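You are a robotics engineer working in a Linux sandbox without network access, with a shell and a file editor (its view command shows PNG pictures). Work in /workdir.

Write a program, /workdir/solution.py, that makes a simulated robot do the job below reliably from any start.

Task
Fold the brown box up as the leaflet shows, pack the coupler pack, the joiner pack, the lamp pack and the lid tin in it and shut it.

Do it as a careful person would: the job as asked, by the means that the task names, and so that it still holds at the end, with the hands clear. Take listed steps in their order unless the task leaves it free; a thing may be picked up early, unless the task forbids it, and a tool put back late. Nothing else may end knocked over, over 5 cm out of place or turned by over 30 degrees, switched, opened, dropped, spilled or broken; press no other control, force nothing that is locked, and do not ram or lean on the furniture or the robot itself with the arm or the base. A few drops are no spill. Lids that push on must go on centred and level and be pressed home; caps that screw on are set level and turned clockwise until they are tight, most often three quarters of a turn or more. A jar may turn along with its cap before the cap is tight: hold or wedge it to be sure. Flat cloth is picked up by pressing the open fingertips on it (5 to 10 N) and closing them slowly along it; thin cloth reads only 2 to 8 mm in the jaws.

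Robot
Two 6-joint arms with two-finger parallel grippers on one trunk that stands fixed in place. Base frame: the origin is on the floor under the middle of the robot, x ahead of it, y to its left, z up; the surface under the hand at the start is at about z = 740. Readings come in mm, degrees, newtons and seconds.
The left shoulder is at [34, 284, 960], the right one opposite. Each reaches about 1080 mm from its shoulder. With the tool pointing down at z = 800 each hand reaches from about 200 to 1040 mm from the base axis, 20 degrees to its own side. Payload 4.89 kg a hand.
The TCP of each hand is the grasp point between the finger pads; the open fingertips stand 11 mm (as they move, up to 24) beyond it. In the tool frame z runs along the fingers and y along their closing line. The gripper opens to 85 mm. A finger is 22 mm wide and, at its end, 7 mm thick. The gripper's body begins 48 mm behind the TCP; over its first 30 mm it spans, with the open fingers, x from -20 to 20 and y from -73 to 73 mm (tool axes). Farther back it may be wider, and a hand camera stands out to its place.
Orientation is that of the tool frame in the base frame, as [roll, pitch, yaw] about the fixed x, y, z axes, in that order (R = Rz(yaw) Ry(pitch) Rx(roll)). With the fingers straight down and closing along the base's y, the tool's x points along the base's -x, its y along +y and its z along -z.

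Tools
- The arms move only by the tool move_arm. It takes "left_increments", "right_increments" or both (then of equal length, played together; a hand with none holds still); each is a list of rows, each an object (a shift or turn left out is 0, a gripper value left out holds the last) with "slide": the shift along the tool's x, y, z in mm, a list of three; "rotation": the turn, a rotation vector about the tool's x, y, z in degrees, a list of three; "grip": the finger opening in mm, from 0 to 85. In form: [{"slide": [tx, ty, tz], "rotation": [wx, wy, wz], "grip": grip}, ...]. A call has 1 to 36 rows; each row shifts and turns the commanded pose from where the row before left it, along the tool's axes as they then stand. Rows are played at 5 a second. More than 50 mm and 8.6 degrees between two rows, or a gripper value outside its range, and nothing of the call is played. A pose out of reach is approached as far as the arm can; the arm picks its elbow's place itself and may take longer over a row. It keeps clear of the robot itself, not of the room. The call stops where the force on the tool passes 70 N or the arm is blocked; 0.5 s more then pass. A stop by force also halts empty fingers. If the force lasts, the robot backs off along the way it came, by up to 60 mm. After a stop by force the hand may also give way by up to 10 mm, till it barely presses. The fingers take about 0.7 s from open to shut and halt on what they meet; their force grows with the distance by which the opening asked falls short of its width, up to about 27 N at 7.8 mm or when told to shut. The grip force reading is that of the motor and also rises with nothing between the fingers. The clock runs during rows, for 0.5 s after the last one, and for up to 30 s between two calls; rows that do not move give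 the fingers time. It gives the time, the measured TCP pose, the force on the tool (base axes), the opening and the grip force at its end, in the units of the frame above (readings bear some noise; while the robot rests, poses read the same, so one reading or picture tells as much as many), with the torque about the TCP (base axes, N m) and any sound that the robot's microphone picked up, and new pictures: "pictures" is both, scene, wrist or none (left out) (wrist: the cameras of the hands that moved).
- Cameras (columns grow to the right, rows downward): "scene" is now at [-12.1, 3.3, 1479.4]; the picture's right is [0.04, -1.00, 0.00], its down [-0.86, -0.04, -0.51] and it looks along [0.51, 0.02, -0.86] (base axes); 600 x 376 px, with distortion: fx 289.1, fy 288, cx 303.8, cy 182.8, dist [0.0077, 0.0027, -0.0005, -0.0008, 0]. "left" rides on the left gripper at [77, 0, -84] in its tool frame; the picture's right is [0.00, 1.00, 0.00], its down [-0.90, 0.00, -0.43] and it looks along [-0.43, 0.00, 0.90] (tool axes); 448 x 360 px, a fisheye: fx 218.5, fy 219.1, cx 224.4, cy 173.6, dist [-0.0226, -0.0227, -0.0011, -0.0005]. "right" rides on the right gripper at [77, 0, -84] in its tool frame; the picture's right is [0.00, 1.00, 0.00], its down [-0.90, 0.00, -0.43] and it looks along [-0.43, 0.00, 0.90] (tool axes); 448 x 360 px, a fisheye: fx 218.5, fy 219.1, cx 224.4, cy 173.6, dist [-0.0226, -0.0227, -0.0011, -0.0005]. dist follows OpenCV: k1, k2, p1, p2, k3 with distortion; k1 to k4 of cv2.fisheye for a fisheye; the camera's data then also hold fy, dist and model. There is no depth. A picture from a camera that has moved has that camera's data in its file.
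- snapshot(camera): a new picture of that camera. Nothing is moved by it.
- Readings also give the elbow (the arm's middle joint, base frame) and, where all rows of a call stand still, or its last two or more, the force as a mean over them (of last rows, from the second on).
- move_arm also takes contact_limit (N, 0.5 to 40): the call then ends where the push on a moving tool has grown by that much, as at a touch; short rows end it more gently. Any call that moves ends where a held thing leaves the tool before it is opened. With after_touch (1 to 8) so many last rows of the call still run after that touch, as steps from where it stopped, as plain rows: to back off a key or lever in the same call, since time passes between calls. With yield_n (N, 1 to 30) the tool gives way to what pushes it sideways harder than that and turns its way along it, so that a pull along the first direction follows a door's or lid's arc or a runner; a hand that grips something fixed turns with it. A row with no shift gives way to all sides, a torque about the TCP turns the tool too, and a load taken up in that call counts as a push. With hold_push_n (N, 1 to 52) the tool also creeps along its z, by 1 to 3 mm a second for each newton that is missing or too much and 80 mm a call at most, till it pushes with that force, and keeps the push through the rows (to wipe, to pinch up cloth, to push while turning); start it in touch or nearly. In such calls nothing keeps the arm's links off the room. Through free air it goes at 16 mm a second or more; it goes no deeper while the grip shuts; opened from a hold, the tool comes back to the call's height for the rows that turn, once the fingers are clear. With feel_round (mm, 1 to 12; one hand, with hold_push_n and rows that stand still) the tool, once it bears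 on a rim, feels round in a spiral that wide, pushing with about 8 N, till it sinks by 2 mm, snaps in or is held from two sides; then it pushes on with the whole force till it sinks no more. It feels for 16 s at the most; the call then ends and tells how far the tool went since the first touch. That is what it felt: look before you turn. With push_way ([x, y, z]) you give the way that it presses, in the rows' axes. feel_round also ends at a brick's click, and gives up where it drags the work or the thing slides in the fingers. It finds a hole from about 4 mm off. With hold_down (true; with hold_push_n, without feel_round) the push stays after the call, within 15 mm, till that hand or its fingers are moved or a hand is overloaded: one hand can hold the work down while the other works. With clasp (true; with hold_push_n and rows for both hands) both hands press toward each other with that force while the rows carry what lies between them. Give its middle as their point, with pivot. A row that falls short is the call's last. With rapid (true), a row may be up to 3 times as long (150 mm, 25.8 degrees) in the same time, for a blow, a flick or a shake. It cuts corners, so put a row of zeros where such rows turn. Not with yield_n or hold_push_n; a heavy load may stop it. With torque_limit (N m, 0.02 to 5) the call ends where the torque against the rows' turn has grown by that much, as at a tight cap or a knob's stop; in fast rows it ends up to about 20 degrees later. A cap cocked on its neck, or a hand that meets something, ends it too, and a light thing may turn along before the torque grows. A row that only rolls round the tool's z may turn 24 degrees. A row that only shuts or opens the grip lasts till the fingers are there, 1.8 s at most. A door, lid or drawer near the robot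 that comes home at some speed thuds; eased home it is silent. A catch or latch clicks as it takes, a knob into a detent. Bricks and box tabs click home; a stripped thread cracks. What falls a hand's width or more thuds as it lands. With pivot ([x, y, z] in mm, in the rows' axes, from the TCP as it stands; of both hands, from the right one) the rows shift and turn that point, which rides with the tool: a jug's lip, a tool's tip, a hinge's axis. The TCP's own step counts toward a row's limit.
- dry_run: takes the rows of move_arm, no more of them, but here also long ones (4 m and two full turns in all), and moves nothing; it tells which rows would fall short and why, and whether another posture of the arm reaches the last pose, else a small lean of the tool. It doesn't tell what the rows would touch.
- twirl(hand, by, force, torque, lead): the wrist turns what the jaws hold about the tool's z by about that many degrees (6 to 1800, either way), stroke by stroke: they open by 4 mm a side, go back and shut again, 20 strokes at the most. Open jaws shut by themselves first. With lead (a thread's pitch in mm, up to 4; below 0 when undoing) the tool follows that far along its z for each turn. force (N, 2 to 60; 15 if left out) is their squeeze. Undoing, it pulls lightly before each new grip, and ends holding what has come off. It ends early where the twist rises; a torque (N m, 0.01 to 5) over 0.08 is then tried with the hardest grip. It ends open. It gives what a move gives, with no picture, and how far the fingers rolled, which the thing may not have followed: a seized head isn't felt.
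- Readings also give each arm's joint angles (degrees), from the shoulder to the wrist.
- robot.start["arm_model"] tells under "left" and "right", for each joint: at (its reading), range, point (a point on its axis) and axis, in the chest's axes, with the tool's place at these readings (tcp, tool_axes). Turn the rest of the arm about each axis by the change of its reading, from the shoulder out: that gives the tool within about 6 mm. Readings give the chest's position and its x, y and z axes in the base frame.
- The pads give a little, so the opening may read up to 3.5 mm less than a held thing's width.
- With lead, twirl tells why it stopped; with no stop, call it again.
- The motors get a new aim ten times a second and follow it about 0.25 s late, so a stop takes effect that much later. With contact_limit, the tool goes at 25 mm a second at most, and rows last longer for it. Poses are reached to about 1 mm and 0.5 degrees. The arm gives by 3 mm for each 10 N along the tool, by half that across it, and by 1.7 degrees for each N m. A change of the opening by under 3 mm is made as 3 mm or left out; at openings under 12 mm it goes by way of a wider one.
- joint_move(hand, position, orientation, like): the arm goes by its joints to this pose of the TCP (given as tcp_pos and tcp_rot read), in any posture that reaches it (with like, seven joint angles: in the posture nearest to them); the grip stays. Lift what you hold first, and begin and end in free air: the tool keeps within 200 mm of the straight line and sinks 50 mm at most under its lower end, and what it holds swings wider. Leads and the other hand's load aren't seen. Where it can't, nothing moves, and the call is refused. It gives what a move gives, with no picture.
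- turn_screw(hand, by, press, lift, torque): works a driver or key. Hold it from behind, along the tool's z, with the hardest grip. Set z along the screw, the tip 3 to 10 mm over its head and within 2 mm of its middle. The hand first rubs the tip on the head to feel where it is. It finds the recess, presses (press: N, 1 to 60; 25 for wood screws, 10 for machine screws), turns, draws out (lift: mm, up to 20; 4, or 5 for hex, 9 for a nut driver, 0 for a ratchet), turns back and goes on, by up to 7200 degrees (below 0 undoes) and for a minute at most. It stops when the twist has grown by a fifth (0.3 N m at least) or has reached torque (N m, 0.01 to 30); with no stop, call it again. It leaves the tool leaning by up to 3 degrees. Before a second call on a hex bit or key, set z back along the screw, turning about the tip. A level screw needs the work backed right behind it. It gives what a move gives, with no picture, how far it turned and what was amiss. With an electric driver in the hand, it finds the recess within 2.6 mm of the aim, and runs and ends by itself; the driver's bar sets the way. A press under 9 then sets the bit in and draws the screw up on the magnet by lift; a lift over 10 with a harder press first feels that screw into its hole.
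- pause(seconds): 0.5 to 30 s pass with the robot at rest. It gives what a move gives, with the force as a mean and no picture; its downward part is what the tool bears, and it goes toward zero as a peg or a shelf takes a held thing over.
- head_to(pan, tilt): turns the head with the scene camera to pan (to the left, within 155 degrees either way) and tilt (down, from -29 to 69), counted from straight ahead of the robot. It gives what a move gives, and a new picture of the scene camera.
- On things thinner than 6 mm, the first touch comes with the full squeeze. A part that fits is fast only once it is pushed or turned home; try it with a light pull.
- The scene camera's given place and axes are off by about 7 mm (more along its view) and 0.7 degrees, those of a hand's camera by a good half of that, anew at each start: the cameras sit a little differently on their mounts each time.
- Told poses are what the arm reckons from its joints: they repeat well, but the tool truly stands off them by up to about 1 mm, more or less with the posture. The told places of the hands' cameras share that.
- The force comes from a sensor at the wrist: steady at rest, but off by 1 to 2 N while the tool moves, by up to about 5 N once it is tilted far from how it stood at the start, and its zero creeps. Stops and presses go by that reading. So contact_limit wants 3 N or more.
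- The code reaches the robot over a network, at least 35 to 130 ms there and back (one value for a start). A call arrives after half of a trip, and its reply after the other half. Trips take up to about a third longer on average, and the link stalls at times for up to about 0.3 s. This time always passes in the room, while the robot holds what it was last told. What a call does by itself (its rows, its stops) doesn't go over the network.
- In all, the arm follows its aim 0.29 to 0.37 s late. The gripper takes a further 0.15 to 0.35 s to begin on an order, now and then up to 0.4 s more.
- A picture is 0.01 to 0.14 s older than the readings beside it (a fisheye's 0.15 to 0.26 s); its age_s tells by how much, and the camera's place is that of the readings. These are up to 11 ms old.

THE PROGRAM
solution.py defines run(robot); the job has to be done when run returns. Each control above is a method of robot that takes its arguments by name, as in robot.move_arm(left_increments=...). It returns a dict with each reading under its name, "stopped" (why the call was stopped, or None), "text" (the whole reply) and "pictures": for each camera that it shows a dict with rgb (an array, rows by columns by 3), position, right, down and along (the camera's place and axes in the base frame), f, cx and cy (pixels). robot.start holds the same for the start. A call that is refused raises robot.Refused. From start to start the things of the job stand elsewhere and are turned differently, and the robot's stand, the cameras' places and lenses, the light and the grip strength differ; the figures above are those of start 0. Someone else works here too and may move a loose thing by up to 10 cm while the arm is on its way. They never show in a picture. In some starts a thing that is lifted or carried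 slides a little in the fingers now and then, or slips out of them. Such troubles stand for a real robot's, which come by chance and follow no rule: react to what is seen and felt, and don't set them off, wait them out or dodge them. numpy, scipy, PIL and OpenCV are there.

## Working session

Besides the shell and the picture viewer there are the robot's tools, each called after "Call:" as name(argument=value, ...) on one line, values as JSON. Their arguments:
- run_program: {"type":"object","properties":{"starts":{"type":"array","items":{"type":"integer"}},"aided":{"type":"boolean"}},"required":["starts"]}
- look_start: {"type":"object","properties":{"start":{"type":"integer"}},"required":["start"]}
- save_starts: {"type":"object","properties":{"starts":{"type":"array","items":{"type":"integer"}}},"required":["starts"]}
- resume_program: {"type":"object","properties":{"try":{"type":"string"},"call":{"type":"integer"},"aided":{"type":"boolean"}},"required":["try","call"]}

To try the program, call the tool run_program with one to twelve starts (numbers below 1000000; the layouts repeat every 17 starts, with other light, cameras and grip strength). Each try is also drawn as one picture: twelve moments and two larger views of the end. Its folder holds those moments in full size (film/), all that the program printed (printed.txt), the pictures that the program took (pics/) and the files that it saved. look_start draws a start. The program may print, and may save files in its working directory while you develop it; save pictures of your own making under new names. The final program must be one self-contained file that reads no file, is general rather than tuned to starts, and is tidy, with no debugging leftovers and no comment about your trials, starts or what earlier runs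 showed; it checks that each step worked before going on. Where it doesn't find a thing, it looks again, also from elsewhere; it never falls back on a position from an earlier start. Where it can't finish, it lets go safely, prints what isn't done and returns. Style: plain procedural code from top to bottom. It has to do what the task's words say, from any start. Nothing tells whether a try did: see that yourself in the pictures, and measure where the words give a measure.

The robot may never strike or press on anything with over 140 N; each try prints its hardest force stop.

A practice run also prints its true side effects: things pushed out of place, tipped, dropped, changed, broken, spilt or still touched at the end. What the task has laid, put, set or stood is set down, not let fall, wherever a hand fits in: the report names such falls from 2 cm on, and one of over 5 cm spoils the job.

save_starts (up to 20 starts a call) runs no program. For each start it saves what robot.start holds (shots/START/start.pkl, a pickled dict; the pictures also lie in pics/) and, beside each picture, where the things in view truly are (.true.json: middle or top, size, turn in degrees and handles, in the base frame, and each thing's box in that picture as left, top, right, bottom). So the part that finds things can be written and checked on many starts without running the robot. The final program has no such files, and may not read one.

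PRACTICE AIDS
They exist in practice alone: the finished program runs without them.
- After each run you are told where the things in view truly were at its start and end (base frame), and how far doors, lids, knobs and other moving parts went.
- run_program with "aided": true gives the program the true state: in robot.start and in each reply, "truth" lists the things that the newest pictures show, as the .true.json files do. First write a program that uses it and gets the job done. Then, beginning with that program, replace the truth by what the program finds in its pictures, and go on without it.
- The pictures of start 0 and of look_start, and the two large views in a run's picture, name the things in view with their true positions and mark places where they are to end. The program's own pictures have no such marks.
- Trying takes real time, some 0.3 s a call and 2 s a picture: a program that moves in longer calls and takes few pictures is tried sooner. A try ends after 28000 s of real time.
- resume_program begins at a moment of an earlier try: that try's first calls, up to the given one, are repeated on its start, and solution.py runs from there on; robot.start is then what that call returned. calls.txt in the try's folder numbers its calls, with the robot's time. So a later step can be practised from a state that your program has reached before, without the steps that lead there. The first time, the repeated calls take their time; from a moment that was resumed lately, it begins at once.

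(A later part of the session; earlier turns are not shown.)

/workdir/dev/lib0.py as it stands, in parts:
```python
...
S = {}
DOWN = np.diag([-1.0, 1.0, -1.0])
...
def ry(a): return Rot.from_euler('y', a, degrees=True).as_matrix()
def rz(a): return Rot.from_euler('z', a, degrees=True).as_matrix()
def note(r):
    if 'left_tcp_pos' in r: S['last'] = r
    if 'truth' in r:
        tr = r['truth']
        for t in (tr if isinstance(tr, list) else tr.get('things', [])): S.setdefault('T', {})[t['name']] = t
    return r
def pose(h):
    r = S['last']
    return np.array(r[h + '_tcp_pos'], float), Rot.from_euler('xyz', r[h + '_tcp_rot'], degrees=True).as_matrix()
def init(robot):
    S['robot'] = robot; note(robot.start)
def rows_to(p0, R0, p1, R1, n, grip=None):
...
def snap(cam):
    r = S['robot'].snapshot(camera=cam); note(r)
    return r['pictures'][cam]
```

View /workdir/v/a.png

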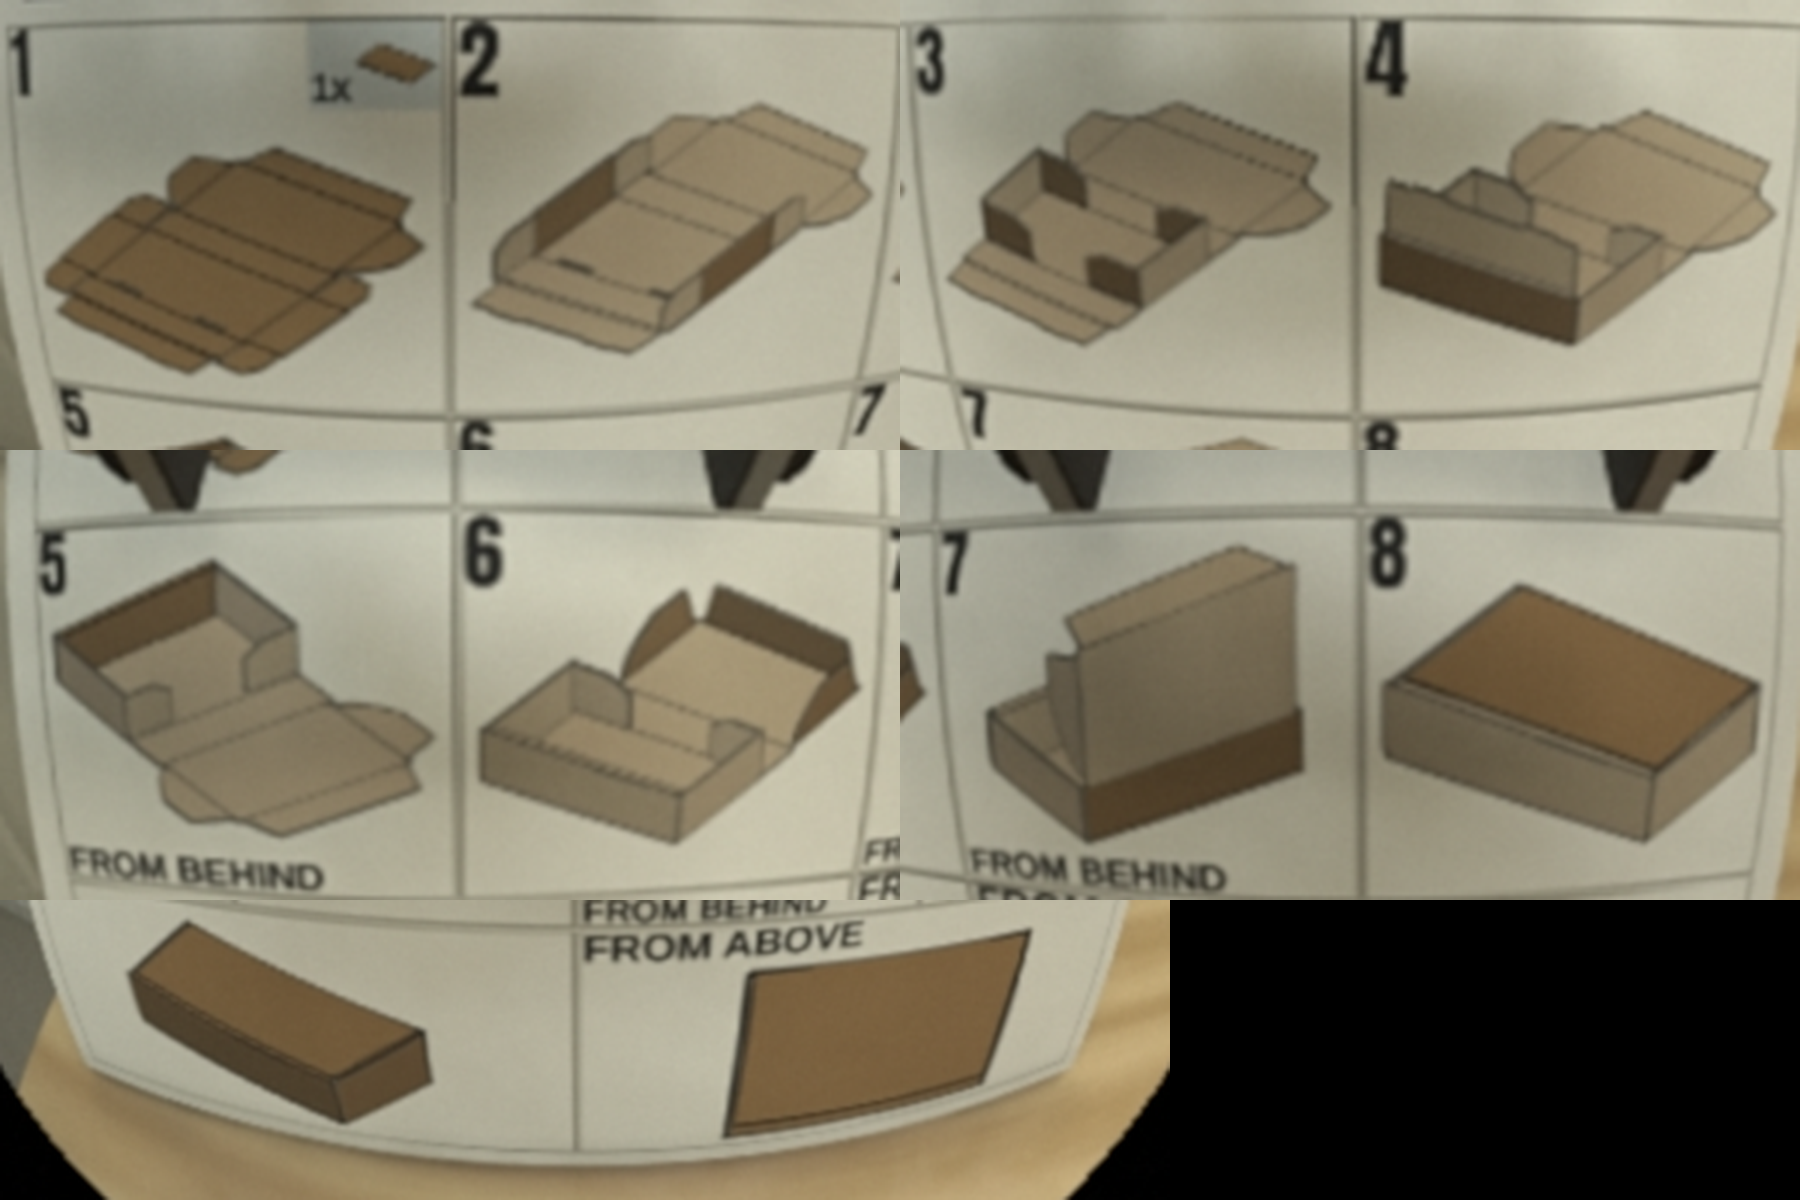

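View /workdir/v/b.png

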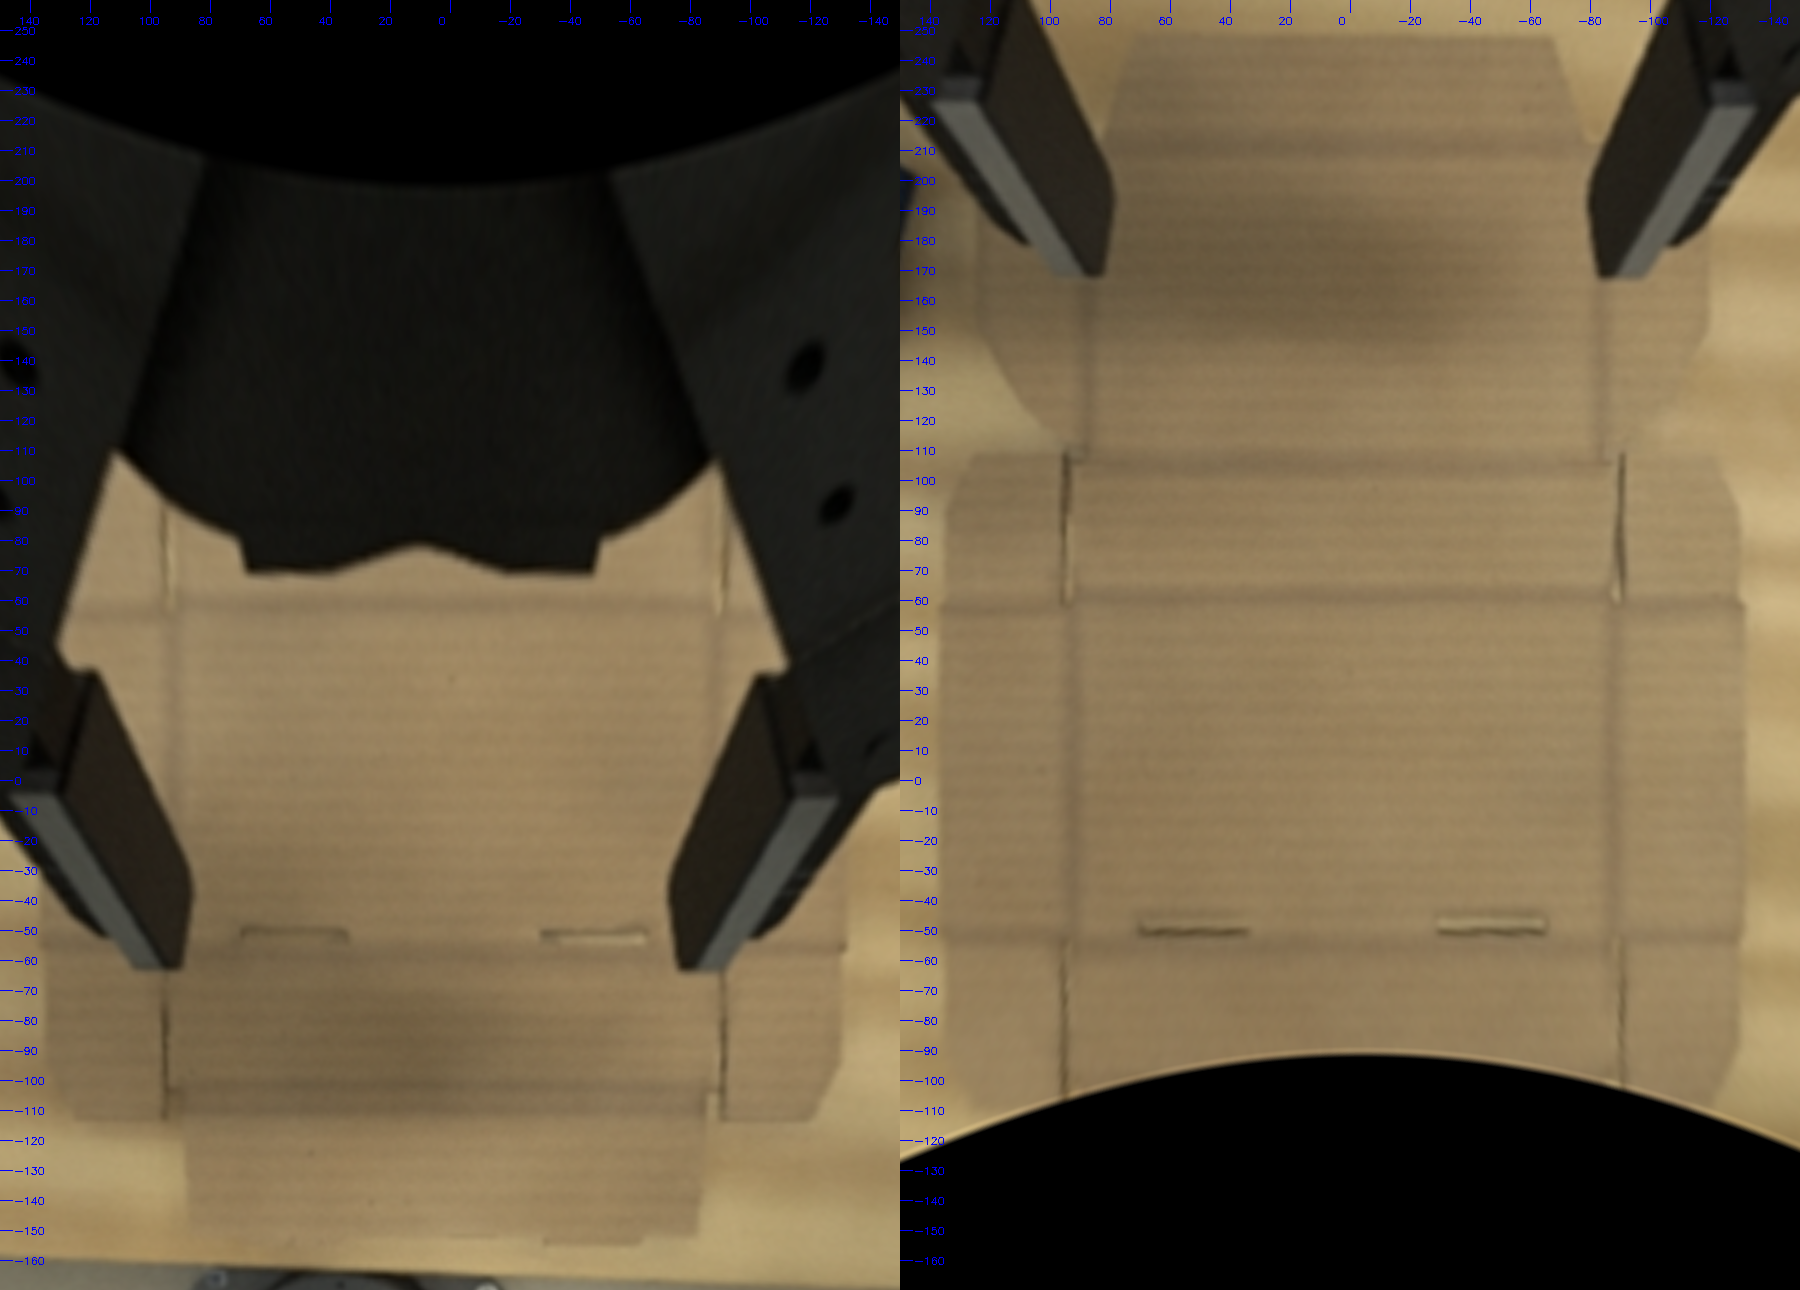

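View /workdir/runs/003_start7/film.png

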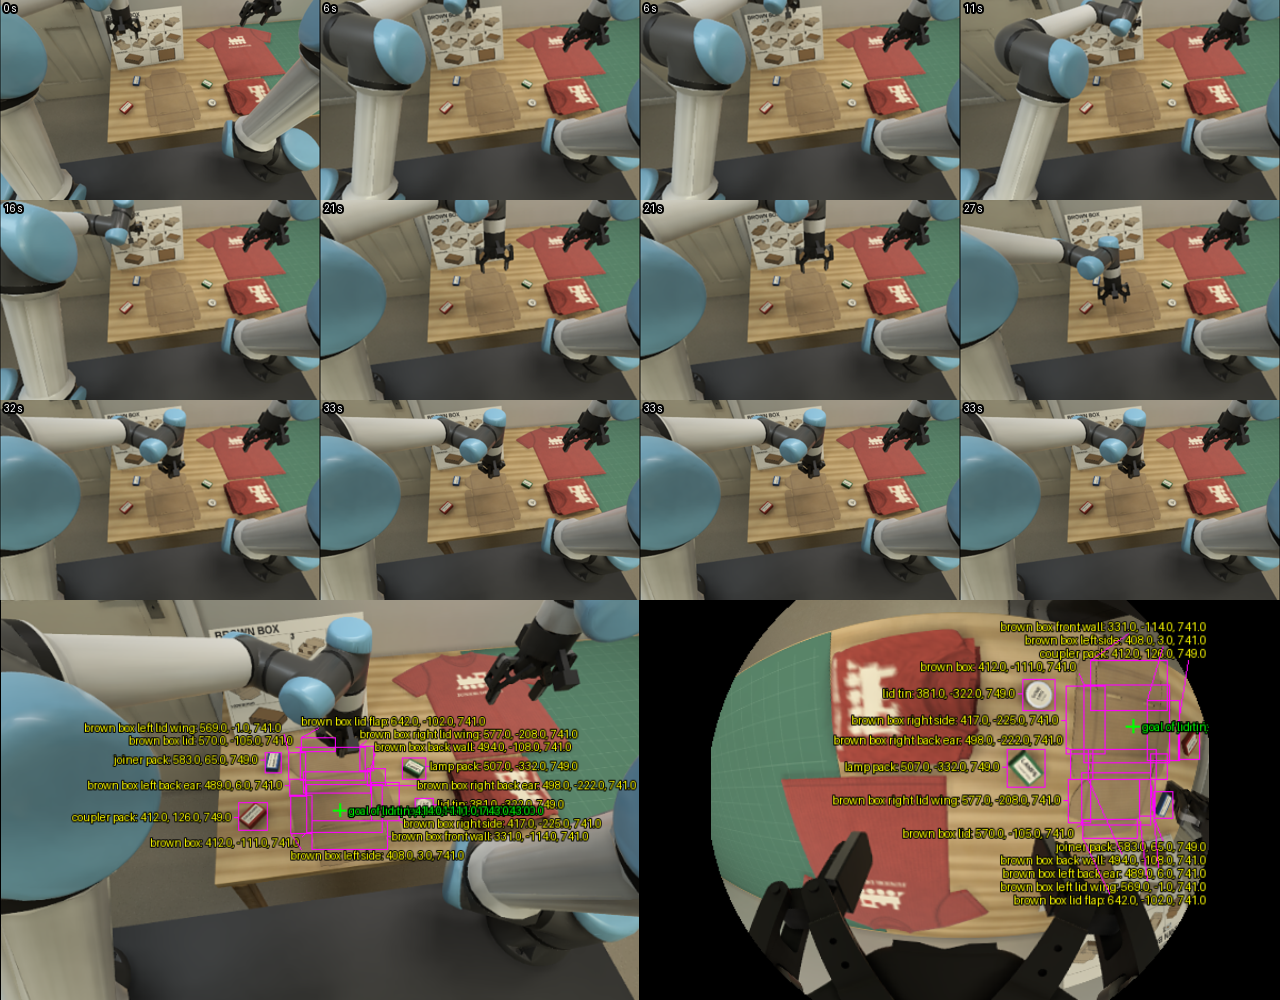

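```bash
cd /workdir; cat >> dev/lib0.py <<'EOF'

def box_from_truth():
    T = S['T']; b = T['brown box']; c = np.array(b['centre'], float)
    a = b['yaw'] + 90
    for n in ('brown box left side', 'brown box left lid wing', 'brown box left back ear', 'brown box right back ear', 'brown box lid'):
        if n in T and abs(T[n]['now']) < 3 and n != 'brown box left side':
            d = np.array(T[n]['centre']) - c
            if d @ (rz(a) @ [1, 0, 0]) < 0: a += 180
            break
    S['o'] = np.array([c[0], c[1], 740.0]); S['B'] = rz(a); S['a'] = a
def W(p): return S['o'] + S['B'] @ np.array(p, float)
def Bx(p): return S['B'].T @ (np.array(p, float) - S['o'])
def tool(cam, lean_to=0, lean=0):
    """camera toward box-frame direction cam (deg); the hand's body leans toward lean_to."""
    return rz(lean_to) @ ry(lean) @ rz(-lean_to) @ rz(cam - 180) @ DOWN
def tiplen(w): return float(np.interp(w, [0, 20, 40, 60, 75, 85], [24, 23.7, 22, 18.5, 14.5, 11]))
def tip(h):
    p, R = pose(h); return Bx(p + R[:, 2] * tiplen(S['last'][h + '_width']))
def force(h): return S['B'].T @ np.array(S['last'][h + '_contact_force'])
def say(msg, *hs):
    r = S['last']
    print(f"[{r['time_s']:.0f}] {msg}", *[f"| {h[0]} tip {tip(h)} F {force(h)} w {r[h+'_width']}" for h in hs], ('STOP ' + r['stopped']) if r.get('stopped') else '', [l for l in r['text'].split('\n') if 'sound' in l or 'heard' in l or 'click' in l] or '')
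def path_rows(h, pts, step=45, turn=8):
    """pts: (tip in box frame, R in box frame, grip)"""
    p0, R0 = pose(h); rows = []
    for t, R, g in pts:
        R1 = S['B'] @ R; p1 = W(t) - R1[:, 2] * tiplen(g)
        n = int(max(1, np.ceil(np.linalg.norm(p1 - p0) / step), np.ceil(np.degrees(Rot.from_matrix(R0.T @ R1).magnitude()) / turn)))
        rows += rows_to(p0, R0, p1, R1, n, g); p0, R0 = p1, R1
    return rows
def mv(h, pts, step=45, **kw):
    rows = path_rows(h, pts, step)
    for i in range(0, len(rows), 36):
        r = note(S['robot'].move_arm(**{h + '_increments': rows[i:i + 36]}, **kw))
        if r['stopped']: break
    return r
def angles(cam='scene'):
    S['T'] = {}
    for c in cam.split(): snap(c)
    print('   angles', {n[10:]: t['now'] for n, t in S['T'].items() if 'now' in t and 'box' in n}, 'box', (Bx(S['T']['brown box']['centre']), S['T']['brown box']['yaw'], S['T']['brown box']['tilt']) if 'brown box' in S['T'] else None)
EOF
cat > dev/e2.py <<'EOF'
def run(robot):
    init(robot); box_from_truth()
    Rl = tool(90); Rr = tool(-90, -90, 15)
    for g in (85, 60, 40, 20, 0):
        mv('left', [((0, 165, 12), Rl, g)])
        r = mv('left', [((0, 165, -5), Rl, g)], step=2, contact_limit=3); say(f'touch table {g}', 'left')
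        if g == 85: print(r['text'])
        note(robot.pause(seconds=0.5)); say('pause', 'left')
    r = note(robot.move_arm(left_increments=[{'slide': [0, 0, 2]}])); say('push 2', 'left')
    r = note(robot.move_arm(left_increments=[{'slide': [0, 0, 0]}])); say('push 0', 'left')
    r = note(robot.move_arm(left_increments=[{'slide': [0, 0, 0]}])); say('push 0', 'left')
    r = note(robot.move_arm(left_increments=[{'slide': [0, 0, -1]}])); say('push -1', 'left')
    mv('left', [((0, 150, 15), Rl, 60)])
    mv('right', [((0, -40, 60), Rr, 0), ((0, -40, 10), Rr, 0)])
    r = note(robot.move_arm(right_increments=[{}] * 5, hold_push_n=15, hold_down=True)); say('hold', 'right'); print(r['text'])
    r = mv('left', [((0, 150, -5), Rl, 60)], step=2, contact_limit=3); say('touch table', 'left', 'right')
    z = tip('left')[2] + 1.2
    mv('left', [((0, 150, z), Rl, 60)]); say('up', 'left')
    r = mv('left', [((0, 140, z), Rl, 60)], step=1, contact_limit=3); say('touch edge', 'left', 'right')
    v = tip('left')[1]
    L = 42.5
    def arc(a0, a1):
        return [((0, v - L * (1 - np.cos(np.radians(a))) - 0.3, z + L * np.sin(np.radians(min(a, 45)))), Rl, 60) for a in np.linspace(a0, a1, 5)[1:]]
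    for a in (0, 15, 30, 45, 60, 75):
        mv('left', arc(a, a + 15)); say(f'arc {a+15}', 'left', 'right'); angles()
    mv('left', [((0, 140, 35), Rl, 60)]); say('released', 'left'); angles()
    robot.pause(seconds=10); angles()
EOF
cat dev/lib0.py dev/e2.py > solution.py
```

```text
(no output)
```

Call:
run_program(starts=[0], aided=true)

```text
start 0: the program ran to its end; ended at 62 s after 41 calls; force stops 0; side effects: spares box is still touched; picture: runs/004_start0/film.png
truly, at the start (base frame, mm): brown box middle [433.0, -70.0, 741.0], turned -86.0 degrees; coupler pack middle [382.0, 185.0, 749.0], turned -80.0 degrees; brown box inside top [435.0, -70.0, 743.0], turned -86.0 degrees; joiner pack middle [504.0, 131.0, 749.0], turned 135.0 degrees; lamp pack middle [571.0, -254.0, 749.0], turned -46.0 degrees; lid tin middle [400.0, -284.0, 749.0], turned 128.0 degrees; folded red t-shirt middle [390.0, -487.0, 771.0], turned 1.0 degrees; brown box left back ear middle [506.0, 49.0, 741.0], turned to 0.0 degrees (shut 90.0, open 0.0); folded red t-shirt middle [397.0, -477.0, 750.0], turned -1.0 degrees; brown box left lid wing middle [587.0, 44.0, 741.0], turned to 0.0 degrees (shut 90.0, open 0.0); brown box left side middle [426.0, 44.0, 741.0], turned to 0.0 degrees (shut 90.0, open 0.0); brown box right back ear middle [522.0, -178.0, 741.0], turned to 0.0 degrees (shut 90.0, open 0.0); brown box right side middle [441.0, -184.0, 741.0], turned to 0.0 degrees (shut 90.0, open 0.0); brown box right lid wing middle [601.0, -162.0, 741.0], turned to 0.0 degrees (shut 90.0, open 0.0); brown box left front ear middle [341.0, 38.0, 741.0], turned to -0.0 degrees (shut 90.0, open 0.0); brown box right front ear middle [357.0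, -189.0, 741.0], turned to -0.0 degrees (shut 90.0, open 0.0)
truly, at the end (base frame, mm): brown box middle [434.0, -70.0, 741.0], turned -86.0 degrees; coupler pack middle [382.0, 185.0, 749.0], turned -80.0 degrees; brown box inside top [435.0, -69.0, 743.0], turned -86.0 degrees; joiner pack middle [504.0, 131.0, 749.0], turned 135.0 degrees; lamp pack middle [571.0, -254.0, 749.0], turned -46.0 degrees; lid tin middle [400.0, -284.0, 749.0], turned 128.0 degrees; brown box left side middle [426.0, 44.0, 742.0], turned to 0.2 degrees (shut 90.0, open 0.0); brown box right side middle [441.0, -183.0, 742.0], turned to 0.1 degrees (shut 90.0, open 0.0); brown box front wall middle [352.0, -75.0, 742.0], turned to 0.0 degrees (shut 90.0, open 0.0); brown box back wall middle [515.0, -64.0, 741.0], turned to 0.0 degrees (shut 90.0, open 0.0); brown box left back ear middle [507.0, 50.0, 742.0], turned to 0.0 degrees (shut 90.0, open 0.0); brown box left front ear middle [342.0, 38.0, 742.0], turned to -0.0 degrees (shut 90.0, open 0.0); brown box right back ear middle [522.0, -178.0, 742.0], turned to 0.1 degrees (shut 90.0, open 0.0); brown box right front ear middle [357.0, -189.0, 742.0], turned to 0.0 degrees (shut 90.0, open 0.0); brown box wall top middle [326.0, -77.0, 742.0], turned to -0.0 degrees (shut 90.0, open 0.0); brown box inner wall middle [301.0, -79.0, 742.0], turned to -0.0 degrees (shut 90.0, open 0.0)
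truly, parts that move: brown box left back ear turns from 90 (shut) to 0 (open) degrees: 0 at the start, 0 to 0 on the way, 0 at the end; brown box left lid wing turns from 90 (shut) to 0 (open) degrees: 0 at the start, 0 to 0 on the way, 0 at the end; brown box left side turns from 90 (shut) to 0 (open) degrees: 0 at the start, 0 to 0.2 on the way, 0.2 at the end; brown box right back ear turns from 90 (shut) to 0 (open) degrees: 0 at the start, 0 to 0.1 on the way, 0.1 at the end; brown box right side turns from 90 (shut) to 0 (open) degrees: 0 at the start, 0 to 0.1 on the way, 0.1 at the end; brown box right lid wing turns from 90 (shut) to 0 (open) degrees: 0 at the start, 0 to 0 on the way, 0 at the end; brown box left front ear turns from 90 (shut) to 0 (open) degrees: -0 at the start, -0 to -0 on the way, -0 at the end; brown box right front ear turns from 90 (shut) to 0 (open) degrees: -0 at the start, -0 to -0 on the way, 0 at the end
.0} box (array([0., 0., 1.]), -86.0, 0)
[44] arc 30 | l tip [  0.7 141.9  22.8] F [0.  0.3 0. ] w 60.5 | r tip [  0.6 -38.7   5.2] F [-3.5 -1.9 14.5] w 0.0  
   angles {'left side': 0.2, 'right side': 0.1, 'left back ear': 0.0, 'front wall': 0.0, 'left front ear': -0.0, 'back wall': 0.1, 'right back ear': 0.1, 'right front ear': 0.0, 'wall top': -0.0, 'inner wall': -0.0} box (array([0., 0., 1.]), -86.0, 0)
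[45] arc 45 | l tip [ -0.5 135.   31.9] F [0.4 0.7 0.3] w 60.5 | r tip [  0.6 -38.7   5.2] F [-3.1 -1.8 13.9] w 0.0  
   angles {'left side': 0.2, 'right side': 0.1, 'front wall': 0.0, 'back wall': 0.0, 'left back ear': 0.0, 'left front ear': -0.0, 'right back ear': 0.1, 'right front ear': 0.0, 'wall top': -0.0, 'inner wall': -0.0} box (array([0., 0., 1.]), -86.0, 0)
[47] arc 60 | l tip [  0.2 125.9  31.6] F [0.1 0.2 0.2] w 60.5 | r tip [  0.6 -38.6   5.2] F [-3.3 -1.9 14.2] w 0.0  
   angles {'left side': 0.2, 'right side': 0.1, 'left back ear': 0.0, 'front wall': 0.0, 'back wall': 0.0, 'left front ear': -0.0, 'right back ear': 0.1, 'right front ear': 0.0, 'wall top': -0.0, 'inner wall': -0.0} box (array([ 1. , -0.1,  1. ]), -86.0, 0)
[48] arc 75 | l tip [ -0.3 115.7  32. ] F [-0.3  0.8  0.3] w 60.5 | r tip [  0.6 -38.6   5.2] F [-3.2 -1.5 14.2] w 0.0  
   angles {'left side': 0.2, 'right side': 0.1, 'left back ear': 0.0, 'left front ear': -0.0, 'front wall': 0.0, 'back wall': 0.0, 'right back ear': 0.1, 'right front ear': 0.0, 'wall top': -0.0, 'inner wall': -0.0} box (array([ 1. , -0.1,  1. ]), -86.0, 0)
[50] arc 90 | l tip [ -0.2 105.   31.5] F [ 0.1 -0.   0.2] w 60.5 | r tip [  0.7 -38.6   5.2] F [-3.1 -1.4 14.2] w 0.0  
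   angles {'left side': 0.2, 'right side': 0.1, 'left back ear': 0.0, 'left front ear': -0.0, 'front wall': 0.0, 'back wall': 0.0, 'right back ear': 0.1, 'right front ear': 0.0, 'wall top': -0.0, 'inner wall': -0.0} box (array([ 1. , -0.1,  1. ]), -86.0, 0)
[51] released | l tip [ -0.2 139.5  35.2] F [ 0.6 -0.1 -0.3] w 60.5  
   angles {'left side': 0.2, 'right side': 0.1, 'front wall': 0.0, 'back wall': 0.0, 'left back ear': 0.0, 'left front ear': -0.0, 'right back ear': 0.1, 'right front ear': 0.0, 'wall top': -0.0, 'inner wall': -0.0} box (array([ 1. , -0.1,  1. ]), -86.0, 0)
   angles {'left side': 0.2, 'right side': 0.1, 'front wall': 0.0, 'back wall': 0.0, 'left back ear': 0.0, 'left front ear': -0.0, 'right back ear': 0.1, 'right front ear': 0.0, 'wall top': -0.0, 'inner wall': -0.0} box (array([ 1. , -0.1,  1. ]), -86.0, 0)
```

```bash
cd /workdir; cat $(ls -d runs/* | tail -1)/printed.txt
```

```text
[5] touch table 85 | l tip [  0.1 165.4   0.1] F [0.7 0.3 1.2] w 85.2 STOP stopped in row 9 (left hand): the force on the tool changed by as much as was asked; the commanded pose now lies on the row's line, as far along as the tool got 
time_s: 5.2
left_tcp_pos: [421.5, 95.0, 751.1]
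left_tcp_rot: [179.9, 0.1, 94.1]
left_contact_force: [0.7, 0.3, 1.2]
left_moment: [-0.05, 0.09, 0.0]
left_width: 85.2
left_gripper_force: 0.1
left_joint angles: [25.9, 26.2, 0.0, 126.6, 153.0, 90.0, -59.9]
left_elbow: [225.9, 332.0, 1341.1]
right_tcp_pos: [503.1, -365.6, 1046.0]
right_tcp_rot: [-180.0, 0.0, -180.0]
right_contact_force: [-0.4, 0.9, -0.1]
right_moment: [-0.13, -0.07, 0.01]
right_width: 85.2
right_gripper_force: 0.1
right_joint angles: [-10.5, -7.4, 0.0, 111.2, 103.8, 90.0, -10.5]
right_elbow: [6.8, -403.0, 1380.9]
left joints allow a turn about the tool's z of: [110.0, -230.0]
chest position: [-0.1, -0.0, 960.0]
chest axes: [[1.0, 0.0, 0.0], [0.0, 1.0, 0.0], [0.0, 0.0, 1.0]]
head pan, tilt: [2.5, 59.3]
stopped in row 9 (left hand): the force on the tool changed by as much as was asked; the commanded pose now lies on the row's line, as far along as the tool got
[6] pause | l tip [  0.1 165.4   0.1] F [0.5 0.4 0.9] w 85.2  
[10] touch table 60 | l tip [  0.1 164.1   0.3] F [0.  0.1 1.3] w 60.5 STOP stopped in row 8 (left hand): the force on the tool changed by as much as was asked; the commanded pose now lies on the row's line, as far along as the tool got 
[11] pause | l tip [  0.2 164.1   0.3] F [-0.4 -0.2  0.8] w 60.5  
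[15] touch table 40 | l tip [ -0.2 165.2   0.4] F [0.2 0.4 1.3] w 40.3 STOP stopped in row 8 (left hand): the force on the tool changed by as much as was asked; the commanded pose now lies on the row's line, as far along as the tool got 
[16] pause | l tip [ -0.2 165.2   0.4] F [0.2 0.6 0.6] w 40.3  
[20] touch table 20 | l tip [ -0.3 165.    0.3] F [-0.2  0.5  1.2] w 20.5 STOP stopped in row 9 (left hand): the force on the tool changed by as much as was asked; the commanded pose now lies on the row's line, as far along as the tool got 
[21] pause | l tip [ -0.3 165.    0.3] F [-0.2  0.6  1. ] w 20.5  
[24] touch table 0 | l tip [  0.1 165.1  -0.2] F [-0.2  0.5  1. ] w 0.0 STOP stopped in row 9 (left hand): the force on the tool changed by as much as was asked; the commanded pose now lies on the row's line, as far along as the tool got 
[26] pause | l tip [  0.1 165.1  -0.1] F [-0.6  0.3  1.3] w 0.0  
[26] push 2 | l tip [  0.1 165.1  -0.2] F [-1.3  1.3  6.5] w 0.0  
[27] push 0 | l tip [  0.1 165.1  -0.2] F [-1.6  1.5  6.4] w 0.0  
[28] push 0 | l tip [  0.1 165.1  -0.2] F [-1.2  1.4  6.2] w 0.0  
[29] push -1 | l tip [  0.1 165.1  -0.2] F [-0.8  0.5  4.2] w 0.0  
[36] hold | r tip [  0.4 -38.8   5.2] F [-3.9 -2.6 14.2] w 0.0  
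time_s: 35.8
left_tcp_pos: [422.3, 79.5, 772.6]
left_tcp_rot: [-179.7, -0.1, 93.9]
left_contact_force: [0.2, 0.5, 0.1]
left_mean force: [0.23, 0.7, 0.32]
left_moment: [-0.07, 0.03, 0.0]
left_width: 60.5
left_gripper_force: 0.0
left_joint angles: [27.5, 24.1, 0.0, 124.0, 147.8, 89.9, -58.6]
left_elbow: [210.8, 334.2, 1348.2]
right_tcp_pos: [436.5, -114.8, 768.4]
right_tcp_rot: [-179.8, 14.7, -85.8]
right_contact_force: [-3.7, -2.9, 14.2]
right_mean force: [-3.0, -2.34, 11.73]
right_still pressing with: 15
right_moment: [-0.24, 0.03, 0.02]
right_width: 0.0
right_gripper_force: 17.2
right_joint angles: [15.4, 22.8, 0.0, 132.0, 157.9, 75.6, -78.3]
right_elbow: [216.9, -368.8, 1352.2]
right joints allow a turn about the tool's z of: [250.0, -90.0]
chest position: [-0.4, -0.0, 960.0]
chest axes: [[1.0, 0.0, 0.0003], [0.0, 1.0, 0.0], [-0.0003, 0.0, 1.0]]
head pan, tilt: [2.5, 59.3]
[38] touch table | l tip [ -0.1 149.9   0.5] F [ 0.3 -0.1  0.7] w 60.5 | r tip [  0.5 -38.8   5.2] F [-3.8 -2.  13.7] w 0.0 STOP stopped in row 9 (left hand): the force on the tool changed by as much as was asked; the commanded pose now lies on the row's line, as far along as the tool got 
[39] up | l tip [ -0.1 149.8   1.6] F [-0.2  0.   0.5] w 60.5  
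[41] touch edge | l tip [ -0.5 147.6   2. ] F [0.2 0.8 0.1] w 60.5 | r tip [  0.5 -38.7   5.2] F [-3.8 -2.  14. ] w 0.0 STOP stopped in row 6 (left hand): the force on the tool changed by as much as was asked; the commanded pose now lies on the row's line, as far along as the tool got 
[42] arc 15 | l tip [  0.2 145.7  12.8] F [ 0.   0.2 -0.1] w 60.5 | r tip [  0.6 -38.7   5.2] F [-3.4 -2.1 14. ] w 0.0  
   angles {'left side': 0.2, 'right side': 0.1, 'left back ear': 0.0, 'left front ear': -0.0, 'front wall': 0.0, 'back wall': 0.1, 'right back ear': 0.1, 'right front ear': 0.0, 'wall top': -0.0, 'inner wall': -0.0} box (array([0., 0., 1.]), -86.0, 0)
[44] arc 30 | l tip [  0.7 141.9  22.8] F [0.  0.3 0. ] w 60.5 | r tip [  0.6 -38.7   5.2] F [-3.5 -1.9 14.5] w 0.0  
   angles {'left side': 0.2, 'right side': 0.1, 'left back ear': 0.0, 'front wall': 0.0, 'left front ear': -0.0, 'back wall': 0.1, 'right back ear': 0.1, 'right front ear': 0.0, 'wall top': -0.0, 'inner wall': -0.0} box (array([0., 0., 1.]), -86.0, 0)
[45] arc 45 | l tip [ -0.5 135.   31.9] F [0.4 0.7 0.3] w 60.5 | r tip [  0.6 -38.7   5.2] F [-3.1 -1.8 13.9] w 0.0  
   angles {'left side': 0.2, 'right side': 0.1, 'front wall': 0.0, 'back wall': 0.0, 'left back ear': 0.0, 'left front ear': -0.0, 'right back ear': 0.1, 'right front ear': 0.0, 'wall top': -0.0, 'inner wall': -0.0} box (array([0., 0., 1.]), -86.0, 0)
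[47] arc 60 | l tip [  0.2 125.9  31.6] F [0.1 0.2 0.2] w 60.5 | r tip [  0.6 -38.6   5.2] F [-3.3 -1.9 14.2] w 0.0  
   angles {'left side': 0.2, 'right side': 0.1, 'left back ear': 0.0, 'front wall': 0.0, 'back wall': 0.0, 'left front ear': -0.0, 'right back ear': 0.1, 'right front ear': 0.0, 'wall top': -0.0, 'inner wall': -0.0} box (array([ 1. , -0.1,  1. ]), -86.0, 0)
[48] arc 75 | l tip [ -0.3 115.7  32. ] F [-0.3  0.8  0.3] w 60.5 | r tip [  0.6 -38.6   5.2] F [-3.2 -1.5 14.2] w 0.0  
   angles {'left side': 0.2, 'right side': 0.1, 'left back ear': 0.0, 'left front ear': -0.0, 'front wall': 0.0, 'back wall': 0.0, 'right back ear': 0.1, 'right front ear': 0.0, 'wall top': -0.0, 'inner wall': -0.0} box (array([ 1. , -0.1,  1. ]), -86.0, 0)
[50] arc 90 | l tip [ -0.2 105.   31.5] F [ 0.1 -0.   0.2] w 60.5 | r tip [  0.7 -38.6   5.2] F [-3.1 -1.4 14.2] w 0.0  
   angles {'left side': 0.2, 'right side': 0.1, 'left back ear': 0.0, 'left front ear': -0.0, 'front wall': 0.0, 'back wall': 0.0, 'right back ear': 0.1, 'right front ear': 0.0, 'wall top': -0.0, 'inner wall': -0.0} box (array([ 1. , -0.1,  1. ]), -86.0, 0)
[51] released | l tip [ -0.2 139.5  35.2] F [ 0.6 -0.1 -0.3] w 60.5  
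   angles {'left side': 0.2, 'right side': 0.1, 'front wall': 0.0, 'back wall': 0.0, 'left back ear': 0.0, 'left front ear': -0.0, 'right back ear': 0.1, 'right front ear': 0.0, 'wall top': -0.0, 'inner wall': -0.0} box (array([ 1. , -0.1,  1. ]), -86.0, 0)
   angles {'left side': 0.2, 'right side': 0.1, 'front wall': 0.0, 'back wall': 0.0, 'left back ear': 0.0, 'left front ear': -0.0, 'right back ear': 0.1, 'right front ear': 0.0, 'wall top': -0.0, 'inner wall': -0.0} box (array([ 1. , -0.1,  1. ]), -86.0, 0)
```

```bash
cd /workdir; cat > dev/lib0.py <<'EOF'
import numpy as np, cv2, pickle, re
from scipy.spatial.transform import Rotation as Rot
np.set_printoptions(precision=1, suppress=True, linewidth=200)
S = {}
DOWN = np.diag([-1.0, 1.0, -1.0])
def rx(a): return Rot.from_euler('x', a, degrees=True).as_matrix()
def ry(a): return Rot.from_euler('y', a, degrees=True).as_matrix()
def rz(a): return Rot.from_euler('z', a, degrees=True).as_matrix()
def sind(a): return np.sin(np.radians(a))
def cosd(a): return np.cos(np.radians(a))
def note(r):
    if 'left_tcp_pos' in r: S['last'] = r
    if 'truth' in r:
        for t in r['truth']: S.setdefault('T', {})[t['name']] = t
    return r
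def pose(h):
    r = S['last']
    return np.array(r[h + '_tcp_pos'], float), Rot.from_euler('xyz', r[h + '_tcp_rot'], degrees=True).as_matrix()
def resync(h):
    p, R = pose(h); f = np.array(S['last'][h + '_contact_force'])
    if np.linalg.norm(f) > 2.5: p = p - R @ (np.array([.15, .15, .3]) * (R.T @ f))
    S['cmd'][h] = (p, R)
def init(robot):
    S['robot'] = robot; note(robot.start); S['cmd'] = {}
    for h in ('left', 'right'): resync(h)
def rows_to(p0, R0, p1, R1, n, grip=None):
    rv = Rot.from_matrix(R0.T @ R1).as_rotvec()
    out = []
    for i in range(n):
        Ri = R0 @ Rot.from_rotvec(rv * i / n).as_matrix()
        row = {'slide': (Ri.T @ (p1 - p0) / n).tolist(), 'rotation': np.degrees(rv / n).tolist()}
        if grip is not None: row['grip'] = float(grip)
        out.append(row)
    return out
def snap(cam):
    r = S['robot'].snapshot(camera=cam); note(r)
    return r['pictures'][cam]
def set_box(x, y, a):
    S['o'] = np.array([x, y, 740.0]); S['B'] = rz(a); S['a'] = a
def box_from_truth(guess=0):
    b = S['T']['brown box']; a = b['yaw'] + 90
    a = guess + (a - guess + 90) % 180 - 90
    set_box(b['centre'][0], b['centre'][1], a)
def W(p): return S['o'] + S['B'] @ np.array(p, float)
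def Bx(p): return S['B'].T @ (np.array(p, float) - S['o'])
def tool(cam, lean_to=0, lean=0):
    """camera toward box-frame direction cam (deg); the hand's body leans toward lean_to."""
    return rz(lean_to) @ ry(lean) @ rz(-lean_to) @ rz(cam - 180) @ DOWN
def tiplen(w): return float(np.interp(w, [0, 20, 40, 60, 75, 85], [23.9, 23.9, 22.3, 18.8, 14.6, 11]))
def tip(h):
    p, R = pose(h); return Bx(p + R[:, 2] * tiplen(S['last'][h + '_width']))
def force(h): return S['B'].T @ np.array(S['last'][h + '_contact_force'])
def say(msg, *hs):
    r = S['last']
    print(f"[{r['time_s']:.0f}] {msg}", *[f"| {h[0]} {tip(h)} F{force(h)} w{r[h+'_width']:.0f}" for h in hs], ('STOP ' + r['stopped'][11:60]) if r.get('stopped') else '', *[l for l in r['text'].split('\n') if 'sound' in l or 'heard' in l or 'click' in l])
def plan(h, pts, step=45, turn=8):
    p0, R0 = S['cmd'][h]; rows = []
    for t, R, g in pts:
        R1 = S['B'] @ R; p1 = W(t) - R1[:, 2] * tiplen(g)
        n = int(max(1, np.ceil(np.linalg.norm(p1 - p0) / step), np.ceil(np.degrees(Rot.from_matrix(R0.T @ R1).magnitude()) / turn)))
        rows += rows_to(p0, R0, p1, R1, n, g); p0, R0 = p1, R1
    return rows
def after(h, rows):
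    p, R = S['cmd'][h]
    for row in rows:
        p = p + R @ np.array(row.get('slide', [0, 0, 0]), float); R = R @ Rot.from_rotvec(np.radians(row.get('rotation', [0, 0, 0]))).as_matrix()
    return p, R
def play(rows, **kw):
    n = max(len(v) for v in rows.values())
    rows = {h: v + [{}] * (n - len(v)) for h, v in rows.items()}
    for i in range(0, n, 36):
        r = note(S['robot'].move_arm(**{h + '_increments': v[i:i + 36] for h, v in rows.items()}, **kw))
        for h, v in rows.items():
            if r['stopped']:
                m = re.search(r'row (\d+)', r['stopped']); k = int(m.group(1)) if m else 36
                p, R = after(h, v[i:i + k]); R2 = R
                d = R @ np.array(v[min(n, i + k) - 1].get('slide', [0, 0, 0]), float)
                if np.linalg.norm(d) > 1e-3 and 'changed by' in r['stopped'] and np.degrees(Rot.from_matrix(R.T @ pose(h)[1]).magnitude()) < 1:
                    d /= np.linalg.norm(d); S['cmd'][h] = (p + d * (d @ (pose(h)[0] - p)), R)
                else: resync(h)
            elif 'hold_push_n' in kw:
                R = after(h, v[i:i + 36])[1]; resync(h); S['cmd'][h] = (S['cmd'][h][0], R)
            else: S['cmd'][h] = after(h, v[i:i + 36])
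        if r['stopped']: break
    return r
def mv(h, pts, step=45, **kw): return play({h: plan(h, pts, step)}, **kw)
def mv2(lp, rp, step=45, **kw): return play({'left': plan('left', lp, step), 'right': plan('right', rp, step)}, **kw)
def hold(h, n=15): return play({h: [{}] * 4}, hold_push_n=n, hold_down=True)
SHORT = lambda n: ''.join(w[0] for w in n[10:].split()).upper() if n[10:] not in ('lid', 'lid flap') else n[10:].split()[-1]
def angles(cam='scene', msg=''):
    S['T'] = {}
    for c in cam.split(): snap(c)
    b = S['T'].get('brown box')
    print('   ', msg, ' '.join(f"{SHORT(n)}={t['now']:.0f}" for n, t in sorted(S['T'].items()) if 'now' in t and 'box' in n and abs(t['now']) > 0.9), 'box', *((Bx(b['centre']), (b['yaw'] + 90 - S['a'] + 90) % 180 - 90, b['tilt']) if b else ()))
EOF
cat > dev/e2.py <<'EOF'
def run(robot):
    init(robot); box_from_truth(); set_box(433, -70, 3.8)
    Rl = tool(90); Rr = tool(-90, -90, 15)
    mv2([((0, 155, 15), Rl, 60)], [((0, -40, 60), Rr, 0), ((0, -40, 10), Rr, 0)])
    hold('right')
    z = 0.8
    mv('left', [((0, 155, z), Rl, 60)]); say('down', 'left')
    r = mv('left', [((0, 140, z), Rl, 60)], step=2, contact_limit=3); say('touch edge', 'left', 'right')
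    v = tip('left')[1] - 1.2
    mv('left', [((0, v, z), Rl, 60)]); say('preload', 'left', 'right')
    L = 45
    def arc(a0, a1):
        return [((0, v - L * (1 - cosd(a)), z + L * sind(min(a, 40))), Rl, 60) for a in np.linspace(a0, a1, 4)[1:]]
    for a in (0, 10, 20, 30, 40, 50, 60, 70, 80):
        mv('left', arc(a, a + 10)); say(f'arc {a+10}', 'left'); angles()
    mv('left', [((0, 140, 35), Rl, 60)]); say('released', 'left'); angles()
    robot.pause(seconds=10); angles()
    for vv in (92, 80, 70):
        mv('left', [((0, vv, 25), Rl, 60)], step=10); say('push', 'left'); angles()
        mv('left', [((0, 140, 25), Rl, 60)], step=10); say('released', 'left'); angles()
    robot.pause(seconds=20); angles()
    print('.\n' * 400)
EOF
cat dev/lib0.py dev/e2.py > solution.py
```

```text
(no output)
```

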